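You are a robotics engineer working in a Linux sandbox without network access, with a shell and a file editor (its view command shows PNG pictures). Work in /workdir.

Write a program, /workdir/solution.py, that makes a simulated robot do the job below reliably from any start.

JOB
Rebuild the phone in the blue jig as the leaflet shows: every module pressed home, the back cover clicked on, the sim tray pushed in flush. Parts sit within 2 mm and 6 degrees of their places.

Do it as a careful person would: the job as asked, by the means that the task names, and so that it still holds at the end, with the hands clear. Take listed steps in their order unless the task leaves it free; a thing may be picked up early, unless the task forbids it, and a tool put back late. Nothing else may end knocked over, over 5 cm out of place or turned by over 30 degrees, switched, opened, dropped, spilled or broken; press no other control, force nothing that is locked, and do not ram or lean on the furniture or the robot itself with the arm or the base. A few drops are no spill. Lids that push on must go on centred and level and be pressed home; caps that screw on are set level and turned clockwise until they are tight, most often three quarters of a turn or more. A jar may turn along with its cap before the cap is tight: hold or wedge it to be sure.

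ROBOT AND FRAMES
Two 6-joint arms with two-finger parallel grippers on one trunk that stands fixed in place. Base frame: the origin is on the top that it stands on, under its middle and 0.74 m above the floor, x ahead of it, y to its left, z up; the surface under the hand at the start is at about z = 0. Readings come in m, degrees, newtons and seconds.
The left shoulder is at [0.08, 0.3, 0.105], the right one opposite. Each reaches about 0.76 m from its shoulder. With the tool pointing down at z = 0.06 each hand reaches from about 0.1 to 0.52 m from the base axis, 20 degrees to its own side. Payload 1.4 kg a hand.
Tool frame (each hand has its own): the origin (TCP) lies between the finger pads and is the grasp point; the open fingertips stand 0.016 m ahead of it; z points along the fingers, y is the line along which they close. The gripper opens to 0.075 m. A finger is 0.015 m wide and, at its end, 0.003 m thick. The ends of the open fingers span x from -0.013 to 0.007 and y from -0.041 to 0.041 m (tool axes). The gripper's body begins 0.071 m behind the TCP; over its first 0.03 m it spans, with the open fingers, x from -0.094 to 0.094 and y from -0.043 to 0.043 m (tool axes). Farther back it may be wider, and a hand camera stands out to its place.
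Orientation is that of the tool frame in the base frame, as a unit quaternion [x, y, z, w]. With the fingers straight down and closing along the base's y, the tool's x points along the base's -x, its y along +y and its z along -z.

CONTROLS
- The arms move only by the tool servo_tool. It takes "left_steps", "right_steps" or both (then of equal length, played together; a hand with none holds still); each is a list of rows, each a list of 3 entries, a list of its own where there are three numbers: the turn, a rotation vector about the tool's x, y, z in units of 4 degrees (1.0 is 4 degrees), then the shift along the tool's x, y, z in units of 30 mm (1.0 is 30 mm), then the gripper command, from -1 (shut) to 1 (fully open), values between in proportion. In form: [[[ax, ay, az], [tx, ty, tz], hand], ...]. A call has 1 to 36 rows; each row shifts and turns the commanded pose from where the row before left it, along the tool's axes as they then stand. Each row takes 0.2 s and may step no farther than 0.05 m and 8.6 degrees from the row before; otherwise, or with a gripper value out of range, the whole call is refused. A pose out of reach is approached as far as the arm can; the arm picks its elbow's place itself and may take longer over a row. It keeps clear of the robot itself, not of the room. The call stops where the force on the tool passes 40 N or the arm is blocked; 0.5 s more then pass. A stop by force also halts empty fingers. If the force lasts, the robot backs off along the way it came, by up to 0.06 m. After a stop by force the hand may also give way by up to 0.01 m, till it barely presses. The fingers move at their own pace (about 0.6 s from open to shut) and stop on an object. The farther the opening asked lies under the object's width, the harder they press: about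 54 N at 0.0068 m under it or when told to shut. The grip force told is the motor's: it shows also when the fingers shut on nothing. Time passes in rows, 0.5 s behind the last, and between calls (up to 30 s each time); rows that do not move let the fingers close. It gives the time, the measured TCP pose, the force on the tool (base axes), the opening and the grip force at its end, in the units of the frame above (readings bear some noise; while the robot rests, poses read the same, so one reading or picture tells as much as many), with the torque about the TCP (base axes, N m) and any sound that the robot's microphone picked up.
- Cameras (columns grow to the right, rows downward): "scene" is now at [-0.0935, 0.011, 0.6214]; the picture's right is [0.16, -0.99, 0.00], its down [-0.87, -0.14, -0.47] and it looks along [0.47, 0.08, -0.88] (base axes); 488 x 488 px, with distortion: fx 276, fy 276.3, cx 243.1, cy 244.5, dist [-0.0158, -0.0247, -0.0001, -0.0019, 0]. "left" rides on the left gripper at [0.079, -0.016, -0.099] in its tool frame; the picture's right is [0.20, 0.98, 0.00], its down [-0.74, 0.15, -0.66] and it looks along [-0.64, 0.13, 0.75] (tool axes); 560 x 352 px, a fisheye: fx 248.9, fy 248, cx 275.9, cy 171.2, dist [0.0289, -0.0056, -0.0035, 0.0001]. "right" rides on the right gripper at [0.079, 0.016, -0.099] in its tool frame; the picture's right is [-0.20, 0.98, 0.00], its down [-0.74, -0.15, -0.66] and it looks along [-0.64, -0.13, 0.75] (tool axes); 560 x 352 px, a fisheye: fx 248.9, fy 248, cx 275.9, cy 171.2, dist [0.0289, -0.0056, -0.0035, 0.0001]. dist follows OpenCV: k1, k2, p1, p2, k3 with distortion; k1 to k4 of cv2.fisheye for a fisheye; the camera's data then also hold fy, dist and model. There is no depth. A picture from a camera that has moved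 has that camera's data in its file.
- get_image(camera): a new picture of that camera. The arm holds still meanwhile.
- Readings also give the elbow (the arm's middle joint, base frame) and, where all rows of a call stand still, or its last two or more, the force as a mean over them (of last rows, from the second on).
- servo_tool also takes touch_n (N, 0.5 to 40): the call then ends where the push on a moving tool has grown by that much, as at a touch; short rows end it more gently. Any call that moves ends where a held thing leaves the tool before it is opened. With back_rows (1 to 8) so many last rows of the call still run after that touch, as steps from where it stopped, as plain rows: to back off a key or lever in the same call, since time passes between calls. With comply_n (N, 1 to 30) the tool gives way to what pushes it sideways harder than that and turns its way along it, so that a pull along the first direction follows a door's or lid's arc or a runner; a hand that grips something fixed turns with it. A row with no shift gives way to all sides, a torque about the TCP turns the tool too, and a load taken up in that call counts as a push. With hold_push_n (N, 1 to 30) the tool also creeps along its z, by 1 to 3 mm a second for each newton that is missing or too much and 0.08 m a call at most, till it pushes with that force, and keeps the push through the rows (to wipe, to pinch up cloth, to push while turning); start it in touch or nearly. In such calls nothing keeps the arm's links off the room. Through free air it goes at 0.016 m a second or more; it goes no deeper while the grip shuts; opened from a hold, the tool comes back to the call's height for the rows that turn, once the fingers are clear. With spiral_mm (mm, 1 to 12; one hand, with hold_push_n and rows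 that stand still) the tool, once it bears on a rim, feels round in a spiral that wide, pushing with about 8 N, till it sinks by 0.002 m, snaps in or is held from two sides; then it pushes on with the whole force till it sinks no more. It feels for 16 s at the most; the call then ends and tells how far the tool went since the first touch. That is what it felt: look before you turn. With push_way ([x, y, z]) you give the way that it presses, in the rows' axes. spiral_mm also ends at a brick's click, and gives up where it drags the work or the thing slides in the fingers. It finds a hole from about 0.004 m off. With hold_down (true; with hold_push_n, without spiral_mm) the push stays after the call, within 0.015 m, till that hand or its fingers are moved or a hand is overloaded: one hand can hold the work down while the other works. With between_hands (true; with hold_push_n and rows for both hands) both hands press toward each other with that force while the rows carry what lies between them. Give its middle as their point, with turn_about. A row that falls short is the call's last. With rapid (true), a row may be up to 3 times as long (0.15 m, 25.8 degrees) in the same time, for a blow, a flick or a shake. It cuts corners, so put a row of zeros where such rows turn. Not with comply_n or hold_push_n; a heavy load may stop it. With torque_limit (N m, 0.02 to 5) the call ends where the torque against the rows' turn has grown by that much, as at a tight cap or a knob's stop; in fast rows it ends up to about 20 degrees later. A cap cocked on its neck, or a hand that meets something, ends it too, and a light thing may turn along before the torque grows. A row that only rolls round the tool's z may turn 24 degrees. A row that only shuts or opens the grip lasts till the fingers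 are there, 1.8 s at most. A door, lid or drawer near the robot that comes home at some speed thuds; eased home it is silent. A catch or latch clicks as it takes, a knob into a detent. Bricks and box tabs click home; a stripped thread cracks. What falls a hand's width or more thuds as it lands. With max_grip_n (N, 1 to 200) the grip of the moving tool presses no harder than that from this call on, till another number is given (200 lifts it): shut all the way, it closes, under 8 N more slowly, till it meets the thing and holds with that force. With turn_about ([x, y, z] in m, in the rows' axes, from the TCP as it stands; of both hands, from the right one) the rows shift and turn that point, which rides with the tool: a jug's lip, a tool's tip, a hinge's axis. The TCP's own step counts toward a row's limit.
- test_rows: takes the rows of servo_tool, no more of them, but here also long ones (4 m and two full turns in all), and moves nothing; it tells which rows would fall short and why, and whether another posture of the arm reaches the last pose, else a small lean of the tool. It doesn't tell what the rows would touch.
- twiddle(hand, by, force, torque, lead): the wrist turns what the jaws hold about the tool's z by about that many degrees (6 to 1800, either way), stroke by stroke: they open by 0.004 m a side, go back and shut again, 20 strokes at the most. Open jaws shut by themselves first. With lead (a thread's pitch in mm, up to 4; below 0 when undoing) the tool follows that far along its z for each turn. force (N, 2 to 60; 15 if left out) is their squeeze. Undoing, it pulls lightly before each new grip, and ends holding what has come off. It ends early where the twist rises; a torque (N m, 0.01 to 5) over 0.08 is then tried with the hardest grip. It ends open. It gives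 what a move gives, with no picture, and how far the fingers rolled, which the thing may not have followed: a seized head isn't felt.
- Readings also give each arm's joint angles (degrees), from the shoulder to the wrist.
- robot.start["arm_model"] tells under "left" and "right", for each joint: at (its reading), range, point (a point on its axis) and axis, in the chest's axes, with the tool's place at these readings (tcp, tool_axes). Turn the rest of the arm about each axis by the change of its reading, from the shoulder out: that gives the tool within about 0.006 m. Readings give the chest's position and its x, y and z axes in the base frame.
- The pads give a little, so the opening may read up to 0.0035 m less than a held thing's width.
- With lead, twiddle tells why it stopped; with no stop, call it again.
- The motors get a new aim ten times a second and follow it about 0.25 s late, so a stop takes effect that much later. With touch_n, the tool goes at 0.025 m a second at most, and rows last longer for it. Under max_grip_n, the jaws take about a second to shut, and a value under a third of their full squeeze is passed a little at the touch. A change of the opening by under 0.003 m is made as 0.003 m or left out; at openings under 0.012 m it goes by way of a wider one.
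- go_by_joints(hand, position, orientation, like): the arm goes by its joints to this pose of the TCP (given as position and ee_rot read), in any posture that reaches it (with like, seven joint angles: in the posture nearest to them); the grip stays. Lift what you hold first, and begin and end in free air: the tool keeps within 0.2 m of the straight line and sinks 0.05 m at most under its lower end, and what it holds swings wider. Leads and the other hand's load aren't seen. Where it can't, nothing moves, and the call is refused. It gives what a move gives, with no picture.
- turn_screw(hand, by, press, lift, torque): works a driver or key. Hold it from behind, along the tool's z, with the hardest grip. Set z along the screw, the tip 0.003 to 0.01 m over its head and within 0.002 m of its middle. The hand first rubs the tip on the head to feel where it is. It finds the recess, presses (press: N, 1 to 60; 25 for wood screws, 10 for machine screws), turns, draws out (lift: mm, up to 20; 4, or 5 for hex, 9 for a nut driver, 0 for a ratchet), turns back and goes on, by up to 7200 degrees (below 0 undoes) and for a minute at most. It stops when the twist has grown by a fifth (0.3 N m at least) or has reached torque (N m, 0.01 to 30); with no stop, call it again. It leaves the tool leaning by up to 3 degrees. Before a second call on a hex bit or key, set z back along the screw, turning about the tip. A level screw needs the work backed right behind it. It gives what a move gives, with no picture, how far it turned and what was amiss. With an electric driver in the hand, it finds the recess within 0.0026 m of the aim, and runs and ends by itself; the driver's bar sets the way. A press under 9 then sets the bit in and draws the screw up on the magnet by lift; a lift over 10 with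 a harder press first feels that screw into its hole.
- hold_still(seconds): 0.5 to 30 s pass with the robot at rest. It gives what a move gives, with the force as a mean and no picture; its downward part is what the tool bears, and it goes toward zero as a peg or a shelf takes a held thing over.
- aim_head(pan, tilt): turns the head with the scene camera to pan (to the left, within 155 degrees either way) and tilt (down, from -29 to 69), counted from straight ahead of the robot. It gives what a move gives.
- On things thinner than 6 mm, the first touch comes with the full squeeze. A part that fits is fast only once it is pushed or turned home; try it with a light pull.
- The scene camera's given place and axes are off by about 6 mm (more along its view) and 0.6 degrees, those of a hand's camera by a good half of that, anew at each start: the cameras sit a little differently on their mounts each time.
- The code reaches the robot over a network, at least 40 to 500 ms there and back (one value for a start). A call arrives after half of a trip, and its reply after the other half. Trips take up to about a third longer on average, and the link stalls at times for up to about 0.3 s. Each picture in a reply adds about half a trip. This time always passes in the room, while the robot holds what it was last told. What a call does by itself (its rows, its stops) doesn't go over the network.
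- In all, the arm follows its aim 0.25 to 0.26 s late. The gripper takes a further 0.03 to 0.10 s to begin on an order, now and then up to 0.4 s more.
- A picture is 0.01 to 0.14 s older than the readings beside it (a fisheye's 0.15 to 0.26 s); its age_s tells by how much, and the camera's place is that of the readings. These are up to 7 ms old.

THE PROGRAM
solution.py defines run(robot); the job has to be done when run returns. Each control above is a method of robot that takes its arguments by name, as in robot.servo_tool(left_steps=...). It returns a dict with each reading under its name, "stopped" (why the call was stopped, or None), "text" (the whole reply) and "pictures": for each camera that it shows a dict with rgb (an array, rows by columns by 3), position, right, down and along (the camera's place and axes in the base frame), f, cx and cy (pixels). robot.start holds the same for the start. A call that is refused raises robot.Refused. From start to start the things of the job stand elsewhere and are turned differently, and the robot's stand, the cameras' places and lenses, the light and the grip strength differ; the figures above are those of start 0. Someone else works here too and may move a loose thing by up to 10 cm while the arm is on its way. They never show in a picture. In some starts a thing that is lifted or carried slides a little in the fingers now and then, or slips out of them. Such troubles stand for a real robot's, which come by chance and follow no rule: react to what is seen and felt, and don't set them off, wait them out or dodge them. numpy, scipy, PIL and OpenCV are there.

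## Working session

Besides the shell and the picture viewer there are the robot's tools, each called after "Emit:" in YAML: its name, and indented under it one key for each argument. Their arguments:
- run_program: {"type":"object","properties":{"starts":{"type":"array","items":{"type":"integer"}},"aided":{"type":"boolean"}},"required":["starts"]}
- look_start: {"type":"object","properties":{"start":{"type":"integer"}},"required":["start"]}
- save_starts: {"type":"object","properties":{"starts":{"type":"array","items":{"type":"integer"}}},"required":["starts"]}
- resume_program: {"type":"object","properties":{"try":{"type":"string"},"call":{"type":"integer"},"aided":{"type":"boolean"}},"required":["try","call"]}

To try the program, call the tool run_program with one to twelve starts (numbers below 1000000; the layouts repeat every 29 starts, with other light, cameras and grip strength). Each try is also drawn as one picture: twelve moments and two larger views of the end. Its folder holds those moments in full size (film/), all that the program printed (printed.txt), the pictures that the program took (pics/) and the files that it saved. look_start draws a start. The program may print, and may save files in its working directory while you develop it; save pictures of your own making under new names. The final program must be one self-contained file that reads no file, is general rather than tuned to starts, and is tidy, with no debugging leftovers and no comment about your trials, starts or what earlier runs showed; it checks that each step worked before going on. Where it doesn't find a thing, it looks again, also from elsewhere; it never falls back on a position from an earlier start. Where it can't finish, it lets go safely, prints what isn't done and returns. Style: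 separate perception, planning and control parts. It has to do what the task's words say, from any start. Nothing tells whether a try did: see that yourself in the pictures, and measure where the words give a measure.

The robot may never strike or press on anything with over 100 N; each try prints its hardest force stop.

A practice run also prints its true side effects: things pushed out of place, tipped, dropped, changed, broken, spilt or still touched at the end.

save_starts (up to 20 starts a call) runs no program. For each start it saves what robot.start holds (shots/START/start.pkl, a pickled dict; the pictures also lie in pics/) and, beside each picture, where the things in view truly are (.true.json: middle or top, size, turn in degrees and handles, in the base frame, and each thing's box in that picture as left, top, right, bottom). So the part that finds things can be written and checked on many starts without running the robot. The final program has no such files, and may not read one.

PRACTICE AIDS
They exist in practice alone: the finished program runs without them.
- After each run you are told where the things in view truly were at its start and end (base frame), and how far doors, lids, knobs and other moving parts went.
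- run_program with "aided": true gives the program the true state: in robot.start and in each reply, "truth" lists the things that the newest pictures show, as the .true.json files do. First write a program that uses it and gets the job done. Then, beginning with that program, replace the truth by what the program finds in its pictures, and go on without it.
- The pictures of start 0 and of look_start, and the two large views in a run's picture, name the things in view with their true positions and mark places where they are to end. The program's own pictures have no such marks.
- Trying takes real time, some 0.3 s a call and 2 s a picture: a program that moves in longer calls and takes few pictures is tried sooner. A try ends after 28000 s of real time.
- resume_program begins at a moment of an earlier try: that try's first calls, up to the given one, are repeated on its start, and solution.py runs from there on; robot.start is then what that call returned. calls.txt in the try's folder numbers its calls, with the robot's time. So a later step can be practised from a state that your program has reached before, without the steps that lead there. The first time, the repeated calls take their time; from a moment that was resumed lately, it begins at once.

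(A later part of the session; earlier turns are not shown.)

```bash
cd /workdir && cat src/i_job.py
```

```text
# ----------------------------------------------------------------------------
# Control: the steps of the job.
# ----------------------------------------------------------------------------

ATTEMPTS = 8
LIKELY, CERTAIN = 0.75, 1.15  # scores of a search
GRIP_FORCE = 15.0
RUN_UP = 24.0
MARGINS = (14.0, 5.0)  # of reach: ample and scant


class Job:
    """One hand works at a time, while the other waits out of the way."""

    def __init__(self, robot):
        start = robot.start
        self.robot = robot
        self.estimate = Estimate({side: Chain(start["arm_model"][side], start["chest position"]) for side in PARKING})
        self.scene = Scene(robot, self.estimate)
        self.sounds = []
        self.hands = {side: Hand(robot, side, self.estimate, self.sounds) for side in self.estimate.chains}
        self.busy = None
        self.grasp = self.taken_from = None
        self.tried = {part: [] for part in LEAFLET_ORDER}
        self.mishaps = (Trouble, robot.Refused, ValueError, LookupError, cv2.error)

    # Getting about

    def seat(self, part):
        return self.estimate.place("jig") @ flat_pose(*part.seat)

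    def take_turn(self, side=None):
        """Clear the other hand, or both, out of the way."""
        if self.busy not in (side, None):
            self.travel(self.hands[self.busy], PARKING[self.busy])
        self.busy = side
        return self.hands.get(side)

    def travel(self, hand, goal, opening=None):
        """Up, over and down to a goal, the higher the more of the hand or of its load hangs below the tips."""
        loads = [carry(where.pose, part.skin) for part, where in self.scene.parts.items() if where.holder == hand.side]
        lowest = max(overhang(tip, points) for tip in (hand.tip, goal) for points in (GRIPPER_BODY, *loads))
        height = TRAVEL_HEIGHT + max(lowest - 7, 0)
        if hand.tip[2, 3] < height - 12:
            hand.move(at_height(hand.tip, height), pace=10)
        route = [at_height(tip, height) for tip in (hand.tip, goal) if tip[2, 3] < height - 3]
        hand.move(*route, goal, opening=opening)

    def align(self, hand, goal, look, tolerance, tries=4):
        """Move and look in turns until the hand is at a goal, which the looks may shift."""
        for _ in range(tries):
            hand.settle(goal(), np.multiply(tolerance, 0.8))
            look()
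            if np.less(hand.miss(goal()), tolerance).all():
                return True
        return False

    def reachable(self, side, tips, margin=MARGINS[0]):
        """Whether a hand can come down to all of these poses, with a margin toward its shoulder and the trunk."""
        hand, route = self.take_turn(side), []
        for tip in tips:
            above = at_height(tip, max(TRAVEL_HEIGHT, tip[2, 3]))
            inward = [hand.chain.points[0, :2], (0, 0)] - tip[:2, 3]
            route += [above, *(pose((*(margin * way / np.linalg.norm(way)), -3)) @ tip for way in inward), above]
        return hand.can_reach(*route)

    def first_reachable(self, ways, places):
        """The first of some grasps that its hand can bring to all of these places with ease, or else at all."""
        for margin, grasp in product(MARGINS, islice(ways, 14)):
            if self.reachable(grasp.side, [place @ grasp.pose for place in places], margin):
                return grasp
        return None

    def from_slot_side(self, tips):
        """The first of some poses in the jig's frame that a hand can come up to from the slot's side, and that hand."""
        for margin, tip, side in product(MARGINS, tips, sorted(self.hands, key=lambda side: side != self.busy)):
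            route = [self.estimate.place("jig") @ pose((-out, 0, 0)) @ tip for out in (RUN_UP, 0)]
            if strain(self.scene, side, [route])[0] < np.inf and self.reachable(side, route[:1], margin):
                return self.hands[side], tip
        raise Trouble("no hand gets at the phone from the slot's side")

    # Looking

    def begin(self):
        """Lift the hands over whatever stands near them, and get to know them and the table."""
        for side, hand in self.hands.items():
            hand.move(pose((*(hand.tip - PARKING[side])[:2, 3], 0)) @ PARKING[side], PARKING[side], opening=WIDEST)
            first = self.robot.start["pictures"][side]["rgb"].astype(np.float32)
            if not (self.scene.calibrate(hand, first) or self.scene.calibrate(hand, hand.picture())):
                raise Trouble(f"the {side} camera does not show its fingers")
        self.survey()

    def survey(self):
        """With the hands away, find the large things on the table, if need be with the head turned."""
        self.take_turn()
        in_use = {"jig"} | {where.holder for where in self.scene.parts.values()
                            if where.holder in FIXTURES or not where.astray}
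        picture = self.scene.overview()
        missing = self.scene.survey(picture, [name for name in (*FIXTURES, BACK_COVER.name) if name in in_use])
        for turn in (20, -20):
            missing = missing and self.scene.survey(self.scene.overview(turn), missing)
        self.scene.chart(picture)
        never_seen = [name for name in FIXTURES if name not in self.scene.from_afar]
        if never_seen:
            raise Trouble(f"the {never_seen[0]} is nowhere to be seen")

    def look(self, hand, fixture, part=None, freedom=None):
        """Make sure of a fixture. Returns a part's pose on its holder, or None if it does not show there."""
        for _ in range(2):
            sighting = self.scene.look(hand, fixture, part, freedom)
            if sighting.fixture:
                return sighting.part
        raise Trouble(f"the {fixture} is not where it was")

    def watch_part(self, hand, part):
        """See that a part lies where it is thought to, and follow it if it has shifted."""
        where = self.scene.parts[part]
        seen = self.look(hand, where.holder, part, ASTRAY if where.astray else LYING)
        if seen is None:
            raise Trouble(f"the {part.name} is not where it was")
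        self.scene.follow(part, seen, hand.camera[:3, 3])

    def watch_load(self, hand, part):
        """Look at the jig, and follow the held part if it has slid in the fingers."""
        seen = self.look(hand, "jig", part, abs(np.kron(np.eye(2), self.scene.parts[part].pose[:3, :3].T)) @ HELD)
        if seen is not None:
            self.scene.follow_slide(part, seen, inverse(hand.mount)[:3, 3])

    def visits(self, centre, height):
        """Bring a camera to one view of a place after another."""
        for side, tip in viewpoints(self.scene, centre, height):
            if self.reachable(side, [tip]):
                self.travel(self.hands[side], tip, WIDEST)
                yield self.hands[side]

    def confirm(self, part, guess):
        """Look closely at what may be a part, until it is clear how it lies. Returns a score and its pose."""
        centre, views, guesses, best = (guess @ part.centre)[:3, 3], [], [guess], (0, guess)
        for hand in islice(self.visits(centre, TRAVEL_HEIGHT), 4):
            views.append(View(self.scene, hand, part))
            guesses += [place for _, place in views[-1].candidates(centre, 10 + part.size.max() / 2)[:3]]
            best, *others = verdicts(views, guesses)
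            rival = max([0.6] + [score for score, place in others if not alike(part, place, best[1], 8, 30)])
            log("confirm", [(round(a, 2), (b @ part.centre)[:3, 3].round(), round(yaw_of(b)), round(tilt_of(b))) for a, b in [best, *others][:5]])
            if (best[0] - rival) * len(views) > 0.45 or len(views) > 1 and best[0] < 0.5:
                break
        return best

    def find(self, part, centre):
        """Search for a part around a place from several sides, and then farther off."""
        examined, best = [], (0, None)
        around = [carry(flat_pose(*centre, turn), (SEARCH_RADIUS, 0, 0)) for turn in range(0, 360, 45)]
        for middle, count in [(centre, 4)] + [(middle, 1) for middle in around]:
            for hand in islice(self.visits(middle, SEARCH_HEIGHT), count):
                candidates = View(self.scene, hand, part).candidates(middle, SEARCH_RADIUS)
                log("search", [(round(a, 2), (b @ part.centre)[:3, 3].round(), round(yaw_of(b)), round(tilt_of(b))) for a, b in candidates[:5]])
                for score, guess in candidates[:3]:
                    spot = (guess @ part.centre)[:3, 3]
                    if score > LIKELY and all(np.linalg.norm(spot - other) > 8 for other in examined):
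                        examined.append(spot)
                        best = best_first([best, self.confirm(part, guess)])[0]
                        if best[0] > CERTAIN:
                            return self.scene.note(part, best[1])
            if best[0] > LIKELY:
                return self.scene.note(part, best[1])
        raise Trouble(f"the {part.name} is nowhere to be seen")

    # Taking and setting down

    def choose(self, part, places):
        """The best grasp with which a hand can take a part at the first place and bring it to the others."""
        relief, tried = self.scene.relief(part), self.tried[part]
        ways = sorted(grasps(self.scene, part, places), key=lambda way: way.cost + sum(map(way.likeness, tried)))
        return self.first_reachable(filter(None, (with_room(way, places[0], relief) for way in ways)), places)

    def pick(self, part, grasp):
        """Come down over a part, looking on the way, grip it and lift it."""
        hand = self.take_turn(grasp.side)

        def goal():
            return self.scene.place_of(part) @ grasp.pose

        def look():
            self.watch_part(hand, part)

        self.travel(hand, at_height(goal(), TRAVEL_HEIGHT), grasp.opening)
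        look()
        self.tried[part].append(grasp)
        hand.move(at_height(goal(), carry(self.scene.place_of(part), part.skin)[:, 2].max() + 6))
        look()
        self.align(hand, lambda: raised(goal(), 1.5 * HOVER * grasp.touching), look, (0.9, 0.6))
        if grasp.touching:
            hand.move(raised(goal(), -2), pace=2, free=False)
        self.grasp, self.taken_from = grasp, self.scene.place_of(part)
        if not hand.close_on(grasp.width, GRIP_FORCE):
            hand.grip(grasp.opening)
            raise Trouble(f"the fingers missed the {part.name}")
        self.tried[part].pop()
        off = twist_of(inverse(goal()) @ hand.tip) * (1, 0, not grasp.touching, 0, 1, 0)
        log("held off", off)
        self.scene.parts[part] = Whereabouts(hand.side, inverse(grasp.pose @ pose(off[:3], off[3:])))
        hand.move(raised(hand.tip, 12), pace=6)

    def set_down(self, part, place):
        """Lay the held part down at a place."""
        hand, held = self.hands[self.grasp.side], self.scene.parts[part].pose
        self.travel(hand, raised(place, 8) @ inverse(held))
        hand.move(raised(place, -2) @ inverse(held), pace=2, free=False)
        self.scene.note(part, at_height(hand.tip @ held, place[2, 3]))
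        hand.grip(self.grasp.opening, ease=1)
        hand.move(hand.tip @ pose((0, 0, -20)), pace=8)

    def shift(self, part, grasp, place):
        """Take a part and lay it down elsewhere."""
        self.pick(part, grasp)
        self.tried[part].append(grasp)
        self.set_down(part, place)

    def stop_over(self, part, seat):
        """Move a part to a place from which a hand can bring it to its seat. Returns whether there is one."""
        here = self.scene.place_of(part)
        for place in stopovers(self.scene, part, here, seat)[:8]:
            grasp = self.choose(part, [place, seat]) and self.choose(part, [here, place])
            if grasp:
                self.shift(part, grasp, place)
                return True
        return False

    def turn_over(self, part, seat):
        """Take a part however it lies, turn it toward face up, let it go at a free place and see how it has landed."""
        for grasp, tip in islice(turnovers(self.scene, part, self.tried[part], seat[:3, 3]), 24):
            if self.reachable(grasp.side, [self.scene.place_of(part) @ grasp.pose, raised(tip, TRAVEL_HEIGHT), tip]):
                log("TURN", grasp.side, grasp.kind, twist_of(grasp.pose), grasp.spare, "tip", tip[:3, 3], tip[:3, 2], "tilt", tilt_of(tip @ inverse(grasp.pose)))
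                self.shift(part, grasp, tip @ inverse(grasp.pose))
                return self.find(part, tip[:3, 3] * (1, 1, 0))
        raise Trouble(f"no hand can take the {part.name} where it lies")

    def fetch(self, part):
        """Take a part so that it can be put in. If it does not lie well for that, lay it anew first."""
        for _ in range(ATTEMPTS):
            here, seat = self.scene.place_of(part), self.seat(part)
            if part is SIM_TRAY:
                seat = seat @ pose((-part.size[0] - 12, 0, 0))
            grasp = tilt_of(here) < 25 and self.choose(part, [here, seat])
            if grasp:
                return self.pick(part, grasp)
            if not (tilt_of(here) < 25 and self.stop_over(part, seat)):
                self.turn_over(part, seat)
        raise Trouble(f"the {part.name} does not come to lie face up")

    # Building in

    def stance(self, part):
        """A hand and a pose from which to work on a part that is in the phone."""
        grasp = self.first_reachable(grasps(self.scene, part, [self.seat(part)]), [self.seat(part)])
        if grasp is None:
            raise Trouble(f"no hand gets at the {part.name}'s seat")
        return grasp

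    def lay_in(self, part):
        """Let the held part go just over its seat."""
        hand, where = self.take_turn(self.grasp.side), self.scene.parts[part]

        def goal(height):
            return raised(self.seat(part), height) @ inverse(where.pose)

        def look():
            self.watch_load(hand, part)

        def drop():
            return release_height(part, self.grasp, goal(0), self.scene.relief(part))

        self.travel(hand, at_height(goal(0), TRAVEL_HEIGHT - 5))
        look()
        hover = max(drop() + 1.5, RIM + 3.5 - part.seat[2])
        hand.move(goal(hover + 2))
        self.align(hand, lambda: goal(hover), look, (0.9, 1.6), 2)
        height = drop()
        log("drop", height, "hover", hover)
        if not any(self.align(hand, lambda: goal(height), look, tolerance) for tolerance in ((0.5, 1.25), (0.9, 1.5))):
            raise Trouble(f"the {part.name} does not come to rest over its seat")
        log("release", hand.tip[:3, 3] - goal(height)[:3, 3])
        hand.grip(self.grasp.width + LETTING_GO)
        self.scene.parts[part] = Whereabouts("jig", raised(flat_pose(*part.seat), PROUD * part.snaps))
        hand.move(raised(hand.tip, 12), pace=6)
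        seen = self.look(hand, "jig", part, LANDED)
        if seen is not None and not near_seat(part, Whereabouts("jig", seen)):
            self.scene.parts[part].astray = True
            raise Trouble(f"the {part.name} has landed beside its seat")

    def bear_on(self, part, grasp, forces, spot=(0, 0)):
        """Push on a spot of a part in the phone with the shut fingers, with one force after another."""
        hand, seated = self.take_turn(grasp.side), flat_pose(*part.seat)
        self.scene.parts[part] = Whereabouts("jig", seated)
        tip = pressing_pose(seated @ grasp.pose, np.add(part.seat[:2], spot), self.scene.solids_of("jig"))

        def goal(height):
            return raised(self.estimate.place("jig") @ tip, height)

        hand.shut()
        if hand.miss(goal(0))[0] > 15:
            self.travel(hand, goal(15))
        hand.move(goal(8))
        self.align(hand, lambda: goal(5), lambda: self.look(hand, "jig"), (0.9, 1.5))
        hand.move(goal(-2), pace=3, free=False)
        log("touch", (hand.tip - goal(0))[:3, 3])
        hand.push(forces @ self.estimate.place("jig")[:3, :3].T, until="snap")
        log("after", (hand.tip - goal(0))[:3, 3], self.sounds, abs(hand.slack).max())
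        hand.move(raised(hand.tip, 15), pace=8)

    def ease_in(self, part, grasp):
        """Take a part off its pocket's edge: stroke it inward from each side."""
        reach = np.minimum(part.size[:2] / 2 - 1.8, 12)
        for side in np.array([(0, -1), (-1, 0), (0, 1), (1, 0)]):
            self.bear_on(part, grasp, np.array([(0, 0, -8), (*-4 * side, -8)]), side * reach)

    def lies_home(self, part):
        """Whether a part is seen down in its seat. It takes several views to tell how high its top is."""
        top, lines = (0, 0, part.top), []
        self.scene.parts[part] = Whereabouts("jig", flat_pose(*part.seat))
        for hand in islice(self.visits(self.seat(part)[:3, 3], TRAVEL_HEIGHT), 5):
            seen = self.scene.look(hand, "jig", part, ASTRAY).part
            if seen is not None and near_seat(part, Whereabouts("jig", seen)):
                lines.append(((inverse(self.estimate.place("jig")) @ hand.camera)[:3, 3], carry(seen, top)))
            if len(lines) == 3:
                break
        if len(lines) < 2:
            self.scene.parts[part].astray = True
            return False
        off = meeting_point(lines) - part.seat - top
        log("HOME", part.name, len(lines), off, true_of(self.robot, part.name))
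        return abs(off[:2]).max() < 1.6 and off[2] < 0.55

    def press(self, part, grasp, just_laid):
        """Press a part until it is heard to snap in or, if it has no catch, seen to lie in its seat.
        The battery is too broad for its tilt to show, so it is always eased in first."""
        for attempt in range(0 if just_laid and part is not BATTERY else 1, 3):
            if attempt:
                self.ease_in(part, grasp)
            self.bear_on(part, grasp, part.pushes)
            if part.snaps and "snap" in self.sounds or self.lies_home(part) and not part.snaps:
                return
            if self.scene.parts[part].astray:
                raise Trouble(f"the {part.name} is not at its seat")
        self.take_out(part)
        raise Trouble(f"the {part.name} does not go home")

    def take_out(self, part):
        """Take a part that is stuck in its pocket, if the fingers get at it, so that it can be laid in anew."""
        self.scene.parts[part] = Whereabouts("jig", raised(flat_pose(*part.seat), 0.5))
        grasp = self.choose(part, [self.scene.place_of(part)])
        if grasp:
            self.pick(part, grasp)

    def insert(self, part):
        """Put the held tray's inner end into its slot. It is aimed high, since a blocked end slides down."""
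        hand, where = self.take_turn(self.grasp.side), self.scene.parts[part]

        def goal(out, height):
            return self.seat(part) @ pose((-part.size[0] - out, 0, height)) @ inverse(where.pose)

        def look():
            self.watch_load(hand, part)

        def depth():
            return (inverse(self.seat(part)) @ hand.tip @ where.pose)[0, 3] + part.size[0]

        def enters(height):
            self.align(hand, lambda: goal(5, height), look, (0.5, 0.6))
            for out in range(2, -21, -3):
                hand.move(goal(out, height if out > -5 else 0.4), pace=2, free=False)
                log("insert", out, (hand.tip - goal(out, 0))[:3, 3])
                if depth() > 14.5 or depth() + out < -4.2:
                    break
            return depth() > 8 and hand.miss(goal(0, 0))[1] < 2.2

        self.travel(hand, goal(14, 2))
        look()
        if not any(enters(height) for height in (1, 1.8, 1.4, 2.5, 0.3, 1.8)):
            hand.move(goal(14, 2), pace=6)
            raise Trouble(f"the {part.name} does not go into its slot")
        self.scene.parts[part] = Whereabouts("jig", flat_pose(*part.seat) @ pose((depth() - part.size[0], 0, 0)))
        hand.grip(self.grasp.width + LETTING_GO)
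        hand.move(pose(-24 * self.seat(part)[:3, 0]) @ hand.tip, pace=6)
        if self.look(hand, "jig", part, SLIDING) is None and self.is_flush(part):
            self.scene.parts[part] = Whereabouts("jig", flat_pose(*part.seat) @ pose((-part.size[0], 0, 0)), True)
            raise Trouble(f"the {part.name} has not stayed in its slot")

    def is_flush(self, part):
        """Look from above whether the tray still sticks out."""
        hand, tip = self.from_slot_side(overlooking_poses(flat_pose(*part.seat)))
        self.travel(hand, self.estimate.place("jig") @ tip, WIDEST)
        self.look(hand, "jig")
        return not self.scene.sticks_out(hand, part)

    def push_flush(self, part):
        """Push the tray in with the shut fingers until it is seen to be flush. They rise a little
        as they push, since pressing the tray down would lever the phone out of the jig."""
        for height, force in ((0, 10), (2, 16), (3.5, 16), (3, 24)):
            hand, tip = self.from_slot_side(pushing_poses(flat_pose(*part.seat)))

            def goal(out):
                return self.estimate.place("jig") @ pose((-out, 0, height - out / 15)) @ tip

            hand.shut()
            if np.less(hand.miss(goal(RUN_UP)), (30, 15)).all():
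                hand.move(goal(RUN_UP))
            else:
                self.travel(hand, goal(RUN_UP))
            self.align(hand, lambda: goal(RUN_UP - 3), lambda: self.look(hand, "jig"), (1, 1))
            for out in (15, 9, 3, -2):
                hand.move(goal(out), pace=2, free=False)
            hand.push(np.outer((force / 2, force), self.seat(part)[:3, 0]))
            log("pushed", (hand.tip - goal(0))[:3, 3])
            hand.move(goal(15), pace=6)
            if self.is_flush(part):
                return
        raise Trouble(f"the {part.name} does not go in flush")

    def build_in(self, part):
        """Do whatever is left to do for a part, from where it is now."""
        where = self.scene.parts[part]
        if where.holder not in self.hands and not near_seat(part, where):
            self.fetch(part)
        held = self.scene.parts[part].holder in self.hands
        if held:
            (self.insert if part is SIM_TRAY else self.lay_in)(part)
        if part is SIM_TRAY:
            self.push_flush(part)
        else:
            self.press(part, self.grasp if held else self.stance(part), held)

    def recover(self, part):
        """After a mishap, find out anew where the part and everything else is.
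        A part that is still in the hand is put back unless its grasp deserves another try."""
        hand = self.hands.get(self.scene.parts[part].holder)
        if hand and not hand.close_on(self.grasp.width, GRIP_FORCE):
            self.scene.note(part, flat_pose(*hand.tip[:2, 3]), ())
            hand.grip(self.grasp.width + LETTING_GO)
        elif hand and self.grasp in self.tried[part]:
            self.set_down(part, self.taken_from)
        elif hand:
            self.tried[part].append(self.grasp)
        self.survey()
        where = self.scene.parts[part]
        if where.holder not in self.hands and (where.holder != "jig" or where.astray):
            self.find(part, self.scene.place_of(part)[:3, 3])

    def fit_in(self, part, lost=False):
        """Build a part in, starting over after each mishap."""
        for attempt in range(ATTEMPTS):
            try:
                if attempt or lost:
                    self.recover(part)
                return self.build_in(part)
            except self.mishaps as trouble:
                print(f"Trouble with the {part.name}: {trouble}")
                log("TROUBLE", part.name, trouble)
        raise Trouble(f"the {part.name} is still not in after {ATTEMPTS} attempts")

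    def mend(self, parts):
        """If a part has been heard to pop out and not to snap back, press the parts once more, the latest first."""
        for part in [BACK_COVER] if BACK_COVER in parts else parts[::-1]:
            if part.snaps and self.sounds.count("snap") - self.sounds.count("pop") < parts[-1].snaps:
                try:
                    self.bear_on(part, self.stance(part), part.pushes)
                except self.mishaps as trouble:
                    print(f"Trouble in pressing the {part.name} again: {trouble}")
        self.sounds.clear()

    def inspect(self, parts):
        """See that the parts which nothing holds are still in their seats, and put back any that is not."""
        for part in parts:
            if not part.snaps and not self.lies_home(part):
                self.fit_in(part, lost=True)

    def retire(self):
        """Put back what is still in a hand, and take the hands away."""
        for _ in range(3):
            try:
                for part, where in list(self.scene.parts.items()):
                    if where.holder in self.hands:
                        self.set_down(part, self.taken_from)
                return self.take_turn()
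            except self.mishaps as trouble:
                print(f"Trouble in taking the hands away: {trouble}")


def run(robot):
    job, done = Job(robot), []
    try:
        job.begin()
        for part in LEAFLET_ORDER:
            if part is BACK_COVER:
                job.inspect(done)
            job.fit_in(part)
            done.append(part)
            job.mend(done)
    except job.mishaps as trouble:
        print(f"Stopped, because {trouble}.")
        print("Not built in:", ", ".join(part.name for part in LEAFLET_ORDER[len(done):]))
    job.retire()
```

Emit:
run_program:
  starts: [232,233,234,235,236,237,238,239,240,241,242,243]
  aided: true

```text
start 232: the program ran to its end; ended at 801 s after 643 calls; force stops 0; side effects: none; picture: runs/046_start232/film.png
truly, at the start (base frame, m): earpiece middle [0.332, 0.247, 0.017], turned -90.0 degrees; phone battery middle [0.162, -0.096, 0.017], turned -91.0 degrees; loaded sim tray middle [0.274, 0.221, 0.015], turned -90.0 degrees; main board middle [0.227, 0.279, 0.016], turned -90.0 degrees; shield plate middle [0.217, 0.221, 0.015], turned -90.0 degrees; radio shield middle [0.332, 0.209, 0.015], turned -90.0 degrees; large camera middle [0.29, 0.285, 0.018], turned -90.0 degrees; small camera middle [0.332, 0.285, 0.018], turned -90.0 degrees; port board middle [0.162, -0.162, 0.016], turned -91.0 degrees; loudspeaker middle [0.221, -0.163, 0.017], turned -91.0 degrees; link strip middle [0.268, -0.118, 0.017], turned -91.0 degrees; back cover middle [0.314, 0.092, 0.004], turned 84.0 degrees; thumb nut middle [0.378, 0.44, 0.015], turned 90.0 degrees; board rest middle [0.272, 0.249, 0.008], turned -90.0 degrees; thumb nut middle [0.318, 0.44, 0.015], turned 90.0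 degrees; beeper middle [0.262, 0.444, 0.014], turned -90.0 degrees
truly, at the end (base frame, m): loaded sim tray middle [0.203, 0.099, 0.025], turned -90.0 degrees; back cover middle [0.218, 0.07, 0.031], turned -90.0 degrees; board rest middle [0.272, 0.249, 0.008], turned -90.0 degrees; coin battery middle [0.232, 0.444, 0.016], turned -90.0 degrees; beeper middle [0.262, 0.444, 0.014], turned -90.0 degrees; thumb nut middle [0.318, 0.44, 0.015], turned 90.0 degrees; socket clamp middle [0.172, 0.458, 0.016], turned -90.0 degrees; hard disk middle [0.26, 0.52, 0.056], turned 0.0 degrees; chip rest middle [0.208, 0.49, 0.01], turned -90.0 degrees; flash drive middle [0.224, 0.508, 0.016], turned -90.0 degrees; thumb nut middle [0.378, 0.44, 0.015], turned 90.0 degrees; processor middle [0.166, 0.53, 0.017], turned -90.0 degrees; module rest middle [0.208, -0.121, 0.007], turned -91.0 degrees; open phone frame middle [0.218, 0.07, 0.026], turned -90.0 degrees; phone leaflet middle [0.515, 0.092, 0.133], turned -93.0 degrees; yellow cloth middle [0.174, -0.671, 0.003], its own corners [[-0.006, -0.517, 0.003], [0.02, -0.838, 0.003], [0.343, -0.819, 0.003], [0.317, -0.497, 0.003]], 100% lying open

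start 233: the program ran to its end; ended at 1158 s after 862 calls; force stops 0; side effects: none; picture: runs/046_start233/film.png
truly, at the start (base frame, m): earpiece middle [0.404, 0.253, 0.017], turned -88.0 degrees; vibration motor middle [0.353, -0.192, 0.017], turned -74.0 degrees; phone battery middle [0.288, -0.184, 0.017], turned -74.0 degrees; loaded sim tray middle [0.347, 0.225, 0.015], turned -88.0 degrees; main board middle [0.299, 0.282, 0.016], turned -88.0 degrees; shield plate middle [0.29, 0.224, 0.015], turned -88.0 degrees; radio shield middle [0.406, 0.215, 0.015], turned -88.0 degrees; large camera middle [0.361, 0.29, 0.018], turned -88.0 degrees; small camera middle [0.403, 0.291, 0.018], turned -88.0 degrees; port board middle [0.307, -0.247, 0.016], turned -74.0 degrees; loudspeaker middle [0.364, -0.231, 0.017], turned -74.0 degrees; link strip middle [0.395, -0.174, 0.017], turned -74.0 degrees; back cover middle [0.416, 0.036, 0.004], turned -89.0 degrees; board rest middle [0.344, 0.253, 0.008], turned -88.0 degrees; thumb nut middle [0.418, 0.39, 0.015], turned 90.0 degrees; beeper middle [0.362, 0.394, 0.014], turned -90.0 degrees
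truly, at the end (base frame, m): loaded sim tray middle [0.303, 0.049, 0.025], turned -90.0 degrees; back cover middle [0.318, 0.02, 0.031], turned -90.0 degrees; socket clamp middle [0.272, 0.408, 0.016], turned -90.0 degrees; coin battery middle [0.332, 0.394, 0.016], turned -90.0 degrees; board rest middle [0.344, 0.253, 0.008], turned -88.0 degrees; beeper middle [0.362, 0.394, 0.014], turned -90.0 degrees; chip rest middle [0.308, 0.44, 0.01], turned -90.0 degrees; flash drive middle [0.324, 0.458, 0.016], turned -90.0 degrees; hard disk middle [0.36, 0.47, 0.056], turned 0.0 degrees; processor middle [0.266, 0.48, 0.017], turned -90.0 degrees; thumb nut middle [0.418, 0.39, 0.015], turned 90.0 degrees; module rest middle [0.339, -0.194, 0.007], turned -74.0 degrees; thumb nut middle [0.478, 0.39, 0.015], turned 90.0 degrees; open phone frame middle [0.318, 0.02, 0.026], turned -90.0 degrees; computer test frame middle [0.333, 0.68, 0.025], turned -90.0 degrees; heat sink middle [0.488, 0.62, 0.006], turned -90.0 degrees
Trouble with the sim tray: the sim tray does not go into its slot

start 234: the program ran to its end; ended at 1111 s after 676 calls; force stops 0; side effects: none; picture: runs/046_start234/film.png
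truly, at the start (base frame, m): earpiece middle [0.297, 0.223, 0.017], turned -86.0 degrees; phone battery middle [0.169, -0.181, 0.017], turned -76.0 degrees; loaded sim tray middle [0.241, 0.193, 0.015], turned -86.0 degrees; main board middle [0.19, 0.247, 0.016], turned -86.0 degrees; shield plate middle [0.184, 0.189, 0.015], turned -86.0 degrees; radio shield middle [0.299, 0.185, 0.015], turned -86.0 degrees; large camera middle [0.252, 0.258, 0.018], turned -86.0 degrees; small camera middle [0.294, 0.261, 0.018], turned -86.0 degrees; port board middle [0.187, -0.245, 0.016], turned -76.0 degrees; loudspeaker middle [0.244, -0.23, 0.017], turned -76.0 degrees; link strip middle [0.277, -0.174, 0.017], turned -76.0 degrees; back cover middle [0.44, -0.028, 0.004], turned 59.0 degrees; thumb nut middle [0.418, 0.39, 0.015], turned 90.0 degrees; beeper middle [0.362, 0.394, 0.014], turned -90.0 degrees; coin battery middle [0.332, 0.394, 0.016], turned -90.0 degrees; thumb nut middle [0.478, 0.39, 0.015], turned 90.0 degrees
truly, at the end (base frame, m): loaded sim tray middle [0.303, 0.049, 0.025], turned -90.0 degrees; back cover middle [0.318, 0.02, 0.031], turned -90.0 degrees; socket clamp middle [0.272, 0.408, 0.016], turned -90.0 degrees; coin battery middle [0.332, 0.394, 0.016], turned -90.0 degrees; board rest middle [0.237, 0.22, 0.008], turned -86.0 degrees; chip rest middle [0.308, 0.44, 0.01], turned -90.0 degrees; module rest middle [0.22, -0.193, 0.007], turned -76.0 degrees; beeper middle [0.362, 0.394, 0.014], turned -90.0 degrees; processor middle [0.266, 0.48, 0.017], turned -90.0 degrees; flash drive middle [0.324, 0.458, 0.016], turned -90.0 degrees; hard disk middle [0.36, 0.47, 0.056], turned 0.0 degrees; thumb nut middle [0.418, 0.39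, 0.015], turned 90.0 degrees; thumb nut middle [0.478, 0.39, 0.015], turned 90.0 degrees; open phone frame middle [0.318, 0.02, 0.026], turned -90.0 degrees; computer test frame middle [0.333, 0.68, 0.025], turned -90.0 degrees; heat sink middle [0.488, 0.62, 0.006], turned -90.0 degrees

start 235: the program ran to its end; ended at 977 s after 670 calls; force stops 0; side effects: none; picture: runs/046_start235/film.png
truly, at the start (base frame, m): earpiece middle [0.358, 0.204, 0.017], turned -82.0 degrees; vibration motor middle [0.366, -0.199, 0.017], turned -86.0 degrees; phone battery middle [0.305, -0.177, 0.017], turned -86.0 degrees; loaded sim tray middle [0.304, 0.17, 0.015], turned -82.0 degrees; main board middle [0.25, 0.221, 0.016], turned -82.0 degrees; shield plate middle [0.248, 0.163, 0.015], turned -82.0 degrees; radio shield middle [0.363, 0.166, 0.015], turned -82.0 degrees; large camera middle [0.311, 0.236, 0.018], turned -82.0 degrees; small camera middle [0.353, 0.241, 0.018], turned -82.0 degrees; port board middle [0.31, -0.243, 0.016], turned -86.0 degrees; loudspeaker middle [0.369, -0.239, 0.017], turned -86.0 degrees; link strip middle [0.412, -0.19, 0.017], turned -86.0 degrees; back cover middle [0.178, -0.081, 0.004], turned -83.0 degrees; thumb nut middle [0.418, 0.39, 0.015], turned 90.0 degrees; beeper middle [0.362, 0.394, 0.014], turned -90.0 degrees; coin battery middle [0.332, 0.394, 0.016], turned -90.0 degrees
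truly, at the end (base frame, m): loaded sim tray middle [0.303, 0.049, 0.025], turned -90.0 degrees; back cover middle [0.318, 0.02, 0.031], turned -90.0 degrees; socket clamp middle [0.272, 0.408, 0.016], turned -90.0 degrees; coin battery middle [0.332, 0.394, 0.016], turned -90.0 degrees; chip rest middle [0.308, 0.44, 0.01], turned -90.0 degrees; beeper middle [0.362, 0.394, 0.014], turned -90.0 degrees; processor middle [0.266, 0.48, 0.017], turned -90.0 degrees; flash drive middle [0.324, 0.458, 0.016], turned -90.0 degrees; hard disk middle [0.36, 0.47, 0.056], turned 0.0 degrees; board rest middle [0.298, 0.198, 0.008], turned -82.0 degrees; module rest middle [0.352, -0.198, 0.007], turned -86.0 degrees; thumb nut middle [0.418, 0.39, 0.015], turned 90.0 degrees; thumb nut middle [0.478, 0.39, 0.015], turned 90.0 degrees; open phone frame middle [0.318, 0.02, 0.026], turned -90.0 degrees; computer test frame middle [0.333, 0.68, 0.025], turned -90.0 degrees; heat sink middle [0.488, 0.62, 0.006], turned -90.0 degrees

start 236: the program ran to its end; ended at 916 s after 721 calls; force stops 0; side effects: none; picture: runs/046_start236/film.png
truly, at the start (base frame, m): earpiece middle [0.407, 0.189, 0.017], turned -76.0 degrees; vibration motor middle [0.27, -0.243, 0.017], turned -82.0 degrees; phone battery middle [0.207, -0.225, 0.017], turned -82.0 degrees; loaded sim tray middle [0.357, 0.15, 0.015], turned -76.0 degrees; main board middle [0.298, 0.195, 0.016], turned -76.0 degrees; shield plate middle [0.302, 0.136, 0.015], turned -76.0 degrees; radio shield middle [0.417, 0.153, 0.015], turned -76.0 degrees; large camera middle [0.357, 0.216, 0.018], turned -76.0 degrees; small camera middle [0.398, 0.226, 0.018], turned -76.0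 degrees; port board middle [0.217, -0.291, 0.016], turned -82.0 degrees; loudspeaker middle [0.275, -0.283, 0.017], turned -82.0 degrees; link strip middle [0.314, -0.231, 0.017], turned -82.0 degrees; back cover middle [0.392, -0.051, 0.004], turned 77.0 degrees; thumb nut middle [0.368, 0.34, 0.015], turned 90.0 degrees; thumb nut middle [0.428, 0.34, 0.015], turned 90.0 degrees; beeper middle [0.312, 0.344, 0.014], turned -90.0 degrees
truly, at the end (base frame, m): loaded sim tray middle [0.253, -0.001, 0.025], turned -90.0 degrees; back cover middle [0.268, -0.03, 0.031], turned -90.0 degrees; socket clamp middle [0.222, 0.358, 0.016], turned -90.0 degrees; coin battery middle [0.282, 0.344, 0.016], turned -90.0 degrees; hard disk middle [0.31, 0.42, 0.056], turned 0.0 degrees; beeper middle [0.312, 0.344, 0.014], turned -90.0 degrees; chip rest middle [0.258, 0.39, 0.01], turned -90.0 degrees; flash drive middle [0.274, 0.408, 0.016], turned -90.0 degrees; processor middle [0.216, 0.43, 0.017], turned -90.0 degrees; module rest middle [0.255, -0.243, 0.007], turned -82.0 degrees; thumb nut middle [0.368, 0.34, 0.015], turned 90.0 degrees; thumb nut middle [0.428, 0.34, 0.015], turned 90.0 degrees; board rest middle [0.349, 0.177, 0.008], turned -76.0 degrees; open phone frame middle [0.268, -0.03, 0.026], turned -90.0 degrees; computer test frame middle [0.283, 0.63, 0.025], turned -90.0 degrees; heat sink middle [0.438, 0.57, 0.006], turned -90.0 degrees
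Trouble with the radio shield: something is in the left hand's way

start 237: the program ran to its end; ended at 1247 s after 732 calls; force stops 0; side effects: none; picture: runs/046_start237/film.png
truly, at the start (base frame, m): earpiece middle [0.372, 0.288, 0.017], turned -108.0 degrees; vibration motor middle [0.249, -0.127, 0.017], turned -70.0 degrees; phone battery middle [0.183, -0.124, 0.017], turned -70.0 degrees; loaded sim tray middle [0.309, 0.281, 0.015], turned -108.0 degrees; main board middle [0.282, 0.35, 0.016], turned -108.0 degrees; shield plate middle [0.255, 0.298, 0.015], turned -108.0 degrees; radio shield middle [0.361, 0.252, 0.015], turned -108.0 degrees; large camera middle [0.344, 0.337, 0.018], turned -108.0 degrees; small camera middle [0.384, 0.324, 0.018], turned -108.0 degrees; port board middle [0.207, -0.185, 0.016], turned -70.0 degrees; loudspeaker middle [0.263, -0.165, 0.017], turned -70.0 degrees; link strip middle [0.29, -0.106, 0.017], turned -70.0 degrees; back cover middle [0.424, 0.022, 0.004], turned 86.0 degrees; board rest middle [0.316, 0.308, 0.008], turned -108.0 degrees; thumb nut middle [0.418, 0.44, 0.015], turned 90.0 degrees; beeper middle [0.362, 0.444, 0.014], turned -90.0 degrees
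truly, at the end (base frame, m): back cover middle [0.318, 0.07, 0.031], turned -90.0 degrees; board rest middle [0.316, 0.308, 0.008], turned -108.0 degrees; socket clamp middle [0.272, 0.458, 0.016], turned -90.0 degrees; coin battery middle [0.332, 0.444, 0.016], turned -90.0 degrees; beeper middle [0.362, 0.444, 0.014], turned -90.0 degrees; chip rest middle [0.308, 0.49, 0.01], turned -90.0 degrees; flash drive middle [0.324, 0.508, 0.016], turned -90.0 degrees; processor middle [0.266, 0.53, 0.017], turned -90.0 degrees; module rest middle [0.235, -0.13, 0.007], turned -70.0 degrees; hard disk middle [0.36, 0.52, 0.056], turned 0.0 degrees; thumb nut middle [0.418, 0.44, 0.015], turned 90.0 degrees; thumb nut middle [0.478, 0.44, 0.015], turned 90.0 degrees; open phone frame middle [0.318, 0.07, 0.026], turned -90.0 degrees; yellow cloth middle [0.274, -0.671, 0.003], its own corners [[0.094, -0.517, 0.003], [0.12, -0.838, 0.003], [0.443, -0.819, 0.003], [0.417, -0.497, 0.003]], 100% lying open; phone leaflet middle [0.588, 0.152, 0.133], turned -91.0 degrees; computer test frame middle [0.333, 0.73, 0.025], turned -90.0 degrees

start 238: the program ran to its end; ended at 1345 s after 914 calls; force stops 0; side effects: none; picture: runs/046_start238/film.png
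truly, at the start (base frame, m): earpiece middle [0.29, 0.242, 0.017], turned -71.0 degrees; phone battery middle [0.139, -0.156, 0.017], turned -73.0 degrees; loaded sim tray middle [0.244, 0.198, 0.015], turned -71.0 degrees; main board middle [0.181, 0.237, 0.016], turned -71.0 degrees; shield plate middle [0.191, 0.179, 0.015], turned -71.0 degrees; radio shield middle [0.303, 0.206, 0.015], turned -71.0 degrees; large camera middle [0.238, 0.264, 0.018], turned -71.0 degrees; small camera middle [0.278, 0.278, 0.018], turned -71.0 degrees; port board middle [0.16, -0.218, 0.016], turned -73.0 degrees; loudspeaker middle [0.216, -0.201, 0.017], turned -73.0 degrees; link strip middle [0.246, -0.143, 0.017], turned -73.0 degrees; back cover middle [0.415, 0.139, 0.004], turned -83.0 degrees; thumb nut middle [0.368, 0.39, 0.015], turned 90.0 degrees; thumb nut middle [0.428, 0.39, 0.015], turned 90.0 degrees; beeper middle [0.312, 0.394, 0.014], turned -90.0 degrees; coin battery middle [0.282, 0.394, 0.016], turned -90.0 degrees
truly, at the end (base frame, m): loaded sim tray middle [0.253, 0.049, 0.025], turned -90.0 degrees; back cover middle [0.268, 0.02, 0.031], turned -90.0 degrees; socket clamp middle [0.222, 0.408, 0.016], turned -90.0 degrees; coin battery middle [0.282, 0.394, 0.016], turned -90.0 degrees; beeper middle [0.312, 0.394, 0.014], turned -90.0 degrees; hard disk middle [0.31, 0.47, 0.056], turned 0.0 degrees; chip rest middle [0.258, 0.44, 0.01], turned -90.0 degrees; board rest middle [0.233, 0.224, 0.008], turned -71.0 degrees; flash drive middle [0.274, 0.458, 0.016], turned -90.0 degrees; thumb nut middle [0.368, 0.39, 0.015], turned 90.0 degrees; processor middle [0.216, 0.48, 0.017], turned -90.0 degrees; module rest middle [0.19, -0.165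, 0.007], turned -73.0 degrees; thumb nut middle [0.428, 0.39, 0.015], turned 90.0 degrees; open phone frame middle [0.268, 0.02, 0.026], turned -90.0 degrees; heat sink middle [0.438, 0.62, 0.006], turned -90.0 degrees; computer test frame middle [0.283, 0.68, 0.025], turned -90.0 degrees
Trouble with the earpiece: the earpiece does not go home
Trouble with the earpiece: the earpiece is not at its seat

start 239: the program ran to its end; ended at 1116 s after 759 calls; force stops 0; side effects: none; picture: runs/046_start239/film.png
truly, at the start (base frame, m): earpiece middle [0.383, 0.307, 0.017], turned -124.0 degrees; vibration motor middle [0.369, -0.035, 0.017], turned -86.0 degrees; phone battery middle [0.308, -0.013, 0.017], turned -86.0 degrees; loaded sim tray middle [0.32, 0.318, 0.015], turned -124.0 degrees; main board middle [0.314, 0.392, 0.016], turned -124.0 degrees; shield plate middle [0.273, 0.349, 0.015], turned -124.0 degrees; radio shield middle [0.362, 0.276, 0.015], turned -124.0 degrees; large camera middle [0.369, 0.362, 0.018], turned -124.0 degrees; small camera middle [0.404, 0.339, 0.018], turned -124.0 degrees; port board middle [0.313, -0.079, 0.016], turned -86.0 degrees; loudspeaker middle [0.372, -0.075, 0.017], turned -86.0 degrees; link strip middle [0.415, -0.026, 0.017], turned -86.0 degrees; back cover middle [0.443, 0.123, 0.004], turned 54.0 degrees; board rest middle [0.334, 0.342, 0.008], turned -124.0 degrees; open phone frame middle [0.318, 0.12, 0.026], turned -90.0 degrees; thumb nut middle [0.418, 0.49, 0.015], turned 90.0 degrees
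truly, at the end (base frame, m): loaded sim tray middle [0.303, 0.149, 0.025], turned -90.0 degrees; back cover middle [0.318, 0.12, 0.031], turned -90.0 degrees; board rest middle [0.334, 0.342, 0.008], turned -124.0 degrees; socket clamp middle [0.272, 0.508, 0.016], turned -90.0 degrees; coin battery middle [0.332, 0.494, 0.016], turned -90.0 degrees; beeper middle [0.362, 0.494, 0.014], turned -90.0 degrees; open phone frame middle [0.318, 0.12, 0.026], turned -90.0 degrees; chip rest middle [0.308, 0.54, 0.01], turned -90.0 degrees; thumb nut middle [0.418, 0.49, 0.015], turned 90.0 degrees; flash drive middle [0.324, 0.558, 0.016], turned -90.0 degrees; hard disk middle [0.36, 0.57, 0.056], turned 0.0 degrees; processor middle [0.266, 0.58, 0.017], turned -90.0 degrees; thumb nut middle [0.478, 0.49, 0.015], turned 90.0 degrees; yellow cloth middle [0.274, -0.621, 0.003], its own corners [[0.094, -0.467, 0.003], [0.12, -0.788, 0.003], [0.443, -0.769, 0.003], [0.417, -0.447, 0.003]], 100% lying open; module rest middle [0.355, -0.034, 0.007], turned -86.0 degrees; phone leaflet middle [0.627, 0.12, 0.133], turned -90.0 degrees
Trouble with the shield plate: the left hand did not get through: stopped in row 10 (left hand): the held thing left the tool; the commanded pose is now the measured one

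start 240: the program ran to its end; ended at 977 s after 641 calls; force stops 0; side effects: none; picture: runs/046_start240/film.png
truly, at the start (base frame, m): earpiece middle [0.276, 0.186, 0.017], turned -83.0 degrees; vibration motor middle [0.347, -0.177, 0.017], turned -94.0 degrees; phone battery middle [0.289, -0.147, 0.017], turned -94.0 degrees; loaded sim tray middle [0.222, 0.153, 0.015], turned -83.0 degrees; main board middle [0.168, 0.205, 0.016], turned -83.0 degrees; shield plate middle [0.165, 0.146, 0.015], turned -83.0 degrees; radio shield middle [0.281, 0.148, 0.015], turned -83.0 degrees; large camera middle [0.23, 0.218, 0.018], turned -83.0 degrees; small camera middle [0.272, 0.223, 0.018], turned -83.0 degrees; port board middle [0.285, -0.213, 0.016], turned -94.0 degrees; loudspeaker middle [0.344, -0.217, 0.017], turned -94.0 degrees; link strip middle [0.393, -0.175, 0.017], turned -94.0 degrees; back cover middle [0.126, -0.066, 0.004], turned 69.0 degrees; thumb nut middle [0.418, 0.39, 0.015], turned 90.0 degrees; beeper middle [0.362, 0.394, 0.014], turned -90.0 degrees; coin battery middle [0.332, 0.394, 0.016], turned -90.0 degrees
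truly, at the end (base frame, m): loaded sim tray middle [0.303, 0.049, 0.025], turned -89.0 degrees; back cover middle [0.318, 0.02, 0.031], turned -90.0 degrees; socket clamp middle [0.272, 0.408, 0.016], turned -90.0 degrees; coin battery middle [0.332, 0.394, 0.016], turned -90.0 degrees; beeper middle [0.362, 0.394, 0.014], turned -90.0 degrees; chip rest middle [0.308, 0.44, 0.01], turned -90.0 degrees; flash drive middle [0.324, 0.458, 0.016], turned -90.0 degrees; hard disk middle [0.36, 0.47, 0.056], turned 0.0 degrees; processor middle [0.266, 0.48, 0.017], turned -90.0 degrees; board rest middle [0.217, 0.181, 0.008], turned -83.0 degrees; thumb nut middle [0.418, 0.39, 0.015], turned 90.0 degrees; module rest middle [0.333, -0.174, 0.007], turned -94.0 degrees; thumb nut middle [0.478, 0.39, 0.015], turned 90.0 degrees; open phone frame middle [0.318, 0.02, 0.026], turned -90.0 degrees; computer test frame middle [0.333, 0.68, 0.025], turned -90.0 degrees; heat sink middle [0.488, 0.62, 0.006], turned -90.0 degrees

start 241: the program ran to its end; ended at 908 s after 610 calls; force stops 0; side effects: none; picture: runs/046_start241/film.png
truly, at the start (base frame, m): earpiece middle [0.351, 0.277, 0.017], turned -99.0 degrees; vibration motor middle [0.416, -0.094, 0.017], turned -81.0 degrees; phone battery middle [0.353, -0.078, 0.017], turned -81.0 degrees; loaded sim tray middle [0.29, 0.26, 0.015], turned -99.0 degrees; main board middle [0.252, 0.324, 0.016], turned -99.0 degrees; shield plate middle [0.234, 0.269, 0.015], turned -99.0 degrees; radio shield middle [0.346, 0.24, 0.015], turned -99.0 degrees; large camera middle [0.315, 0.321, 0.018], turned -99.0 degrees; small camera middle [0.357, 0.315, 0.018], turned -99.0 degrees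; port board middle [0.364, -0.143, 0.016], turned -81.0 degrees; loudspeaker middle [0.422, -0.134, 0.017], turned -81.0 degrees; link strip middle [0.461, -0.081, 0.017], turned -81.0 degrees; back cover middle [0.443, 0.152, 0.004], turned 4.0 degrees; board rest middle [0.292, 0.288, 0.008], turned -99.0 degrees; thumb nut middle [0.418, 0.44, 0.015], turned 90.0 degrees; beeper middle [0.362, 0.444, 0.014], turned -90.0 degrees
truly, at the end (base frame, m): back cover middle [0.318, 0.07, 0.031], turned -90.0 degrees; board rest middle [0.292, 0.288, 0.008], turned -99.0 degrees; socket clamp middle [0.272, 0.458, 0.016], turned -90.0 degrees; coin battery middle [0.332, 0.444, 0.016], turned -90.0 degrees; beeper middle [0.362, 0.444, 0.014], turned -90.0 degrees; chip rest middle [0.308, 0.49, 0.01], turned -90.0 degrees; flash drive middle [0.324, 0.508, 0.016], turned -90.0 degrees; processor middle [0.266, 0.53, 0.017], turned -90.0 degrees; hard disk middle [0.36, 0.52, 0.056], turned 0.0 degrees; thumb nut middle [0.418, 0.44, 0.015], turned 90.0 degrees; open phone frame middle [0.318, 0.07, 0.026], turned -90.0 degrees; thumb nut middle [0.478, 0.44, 0.015], turned 90.0 degrees; module rest middle [0.402, -0.094, 0.007], turned -81.0 degrees; yellow cloth middle [0.274, -0.671, 0.003], its own corners [[0.094, -0.517, 0.003], [0.12, -0.838, 0.003], [0.443, -0.819, 0.003], [0.417, -0.497, 0.003]], 100% lying open
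Trouble with the battery: the right hand did not get through: stopped in row 4 (right hand): the held thing left the tool; the commanded pose is now the measured one

start 242: the program ran to its end; ended at 807 s after 665 calls; force stops 0; side effects: none; picture: runs/046_start242/film.png
truly, at the start (base frame, m): earpiece middle [0.389, 0.171, 0.017], turned -103.0 degrees; vibration motor middle [0.287, -0.19, 0.017], turned -115.0 degrees; phone battery middle [0.244, -0.141, 0.017], turned -115.0 degrees; loaded sim tray middle [0.327, 0.159, 0.015], turned -103.0 degrees; main board middle [0.294, 0.226, 0.016], turned -103.0 degrees; shield plate middle [0.271, 0.172, 0.015], turned -103.0 degrees; radio shield middle [0.38, 0.134, 0.015], turned -103.0 degrees; large camera middle [0.357, 0.217, 0.018], turned -103.0 degrees; small camera middle [0.398, 0.208, 0.018], turned -103.0 degrees; port board middle [0.216, -0.201, 0.016], turned -115.0 degrees; loudspeaker middle [0.269, -0.226, 0.017], turned -115.0 degrees; link strip middle [0.331, -0.204, 0.017], turned -115.0 degrees; back cover middle [0.424, -0.008, 0.004], turned 87.0 degrees; thumb nut middle [0.418, 0.39, 0.015], turned 90.0 degrees; beeper middle [0.362, 0.394, 0.014], turned -90.0 degrees; coin battery middle [0.332, 0.394, 0.016], turned -90.0 degrees
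truly, at the end (base frame, m): loaded sim tray middle [0.303, 0.049, 0.025], turned -90.0 degrees; back cover middle [0.318, 0.02, 0.031], turned -90.0 degrees; socket clamp middle [0.272, 0.408, 0.016], turned -90.0 degrees; coin battery middle [0.332, 0.394, 0.016], turned -90.0 degrees; chip rest middle [0.308, 0.44, 0.01], turned -90.0 degrees; beeper middle [0.362, 0.394, 0.014], turned -90.0 degrees; processor middle [0.266, 0.48, 0.017], turned -90.0 degrees; flash drive middle [0.324, 0.458, 0.016], turned -90.0 degrees; hard disk middle [0.36, 0.47, 0.056], turned 0.0 degrees; module rest middle [0.275, -0.182, 0.007], turned -115.0 degrees; board rest middle [0.331, 0.186, 0.008], turned -103.0 degrees; thumb nut middle [0.418, 0.39, 0.015], turned 90.0 degrees; thumb nut middle [0.478, 0.39, 0.015], turned 90.0 degrees; open phone frame middle [0.318, 0.02, 0.026], turned -90.0 degrees; computer test frame middle [0.333, 0.68, 0.025], turned -90.0 degrees; heat sink middle [0.488, 0.62, 0.006], turned -90.0 degrees
Trouble with the loudspeaker: the right hand did not get through: stopped in row 7 (right hand): the held thing left the tool; the commanded pose is now the measured one

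start 243: the program ran to its end; ended at 1209 s after 808 calls; force stops 0; side effects: none; picture: runs/046_start243/film.png
truly, at the start (base frame, m): earpiece middle [0.406, 0.268, 0.017], turned -96.0 degrees; vibration motor middle [0.3, -0.104, 0.017], turned -73.0 degrees; phone battery middle [0.235, -0.097, 0.017], turned -73.0 degrees; loaded sim tray middle [0.345, 0.248, 0.015], turned -96.0 degrees; main board middle [0.305, 0.31, 0.016], turned -96.0 degrees; shield plate middle [0.289, 0.254, 0.015], turned -96.0 degrees; radio shield middle [0.402, 0.23, 0.015], turned -96.0 degrees; large camera middle [0.368, 0.31, 0.018], turned -96.0 degrees; small camera middle [0.41, 0.305, 0.018], turned -96.0 degrees; port board middle [0.256, -0.16, 0.016], turned -73.0 degrees; loudspeaker middle [0.312, -0.142, 0.017], turned -73.0 degrees; link strip middle [0.342, -0.084, 0.017], turned -73.0 degrees; back cover middle [0.436, 0.061, 0.004], turned 19.0 degrees; board rest middle [0.346, 0.276, 0.008], turned -96.0 degrees; open phone frame middle [0.318, 0.12, 0.026], turned -90.0 degrees; thumb nut middle [0.418, 0.49, 0.015], turned 90.0 degrees
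truly, at the end (base frame, m): back cover middle [0.318, 0.12, 0.031], turned -90.0 degrees; board rest middle [0.346, 0.276, 0.008], turned -96.0 degrees; socket clamp middle [0.272, 0.508, 0.016], turned -90.0 degrees; coin battery middle [0.332, 0.494, 0.016], turned -90.0 degrees; beeper middle [0.362, 0.494, 0.014], turned -90.0 degrees; open phone frame middle [0.318, 0.12, 0.026], turned -90.0 degrees; chip rest middle [0.308, 0.54, 0.01], turned -90.0 degrees; thumb nut middle [0.418, 0.49, 0.015], turned 90.0 degrees; module rest middle [0.286, -0.106, 0.007], turned -73.0 degrees; flash drive middle [0.324, 0.558, 0.016], turned -90.0 degrees; hard disk middle [0.36, 0.57, 0.056], turned 0.0 degrees; processor middle [0.266, 0.58, 0.017], turned -90.0 degrees; thumb nut middle [0.478, 0.49, 0.015], turned 90.0 degrees; yellow cloth middle [0.274, -0.621, 0.003], its own corners [[0.094, -0.467, 0.003], [0.12, -0.788, 0.003], [0.443, -0.769, 0.003], [0.417, -0.447, 0.003]], 100% lying open; phone leaflet middle [0.627, 0.12, 0.133], turned -90.0 degrees
Trouble with the radio shield: the left hand did not get through: stopped in row 3 (left hand): the held thing left the tool; the commanded pose is now the measured one
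Trouble with the radio shield: no hand can take the radio shield where it lies
Trouble with the vibration motor: something is in the right hand's way
```

```bash
cd /workdir && OMP_NUM_THREADS=1 python dev/t82.py runs/046 2>&1 | cut -c1-260
```

```text
(no output)
```

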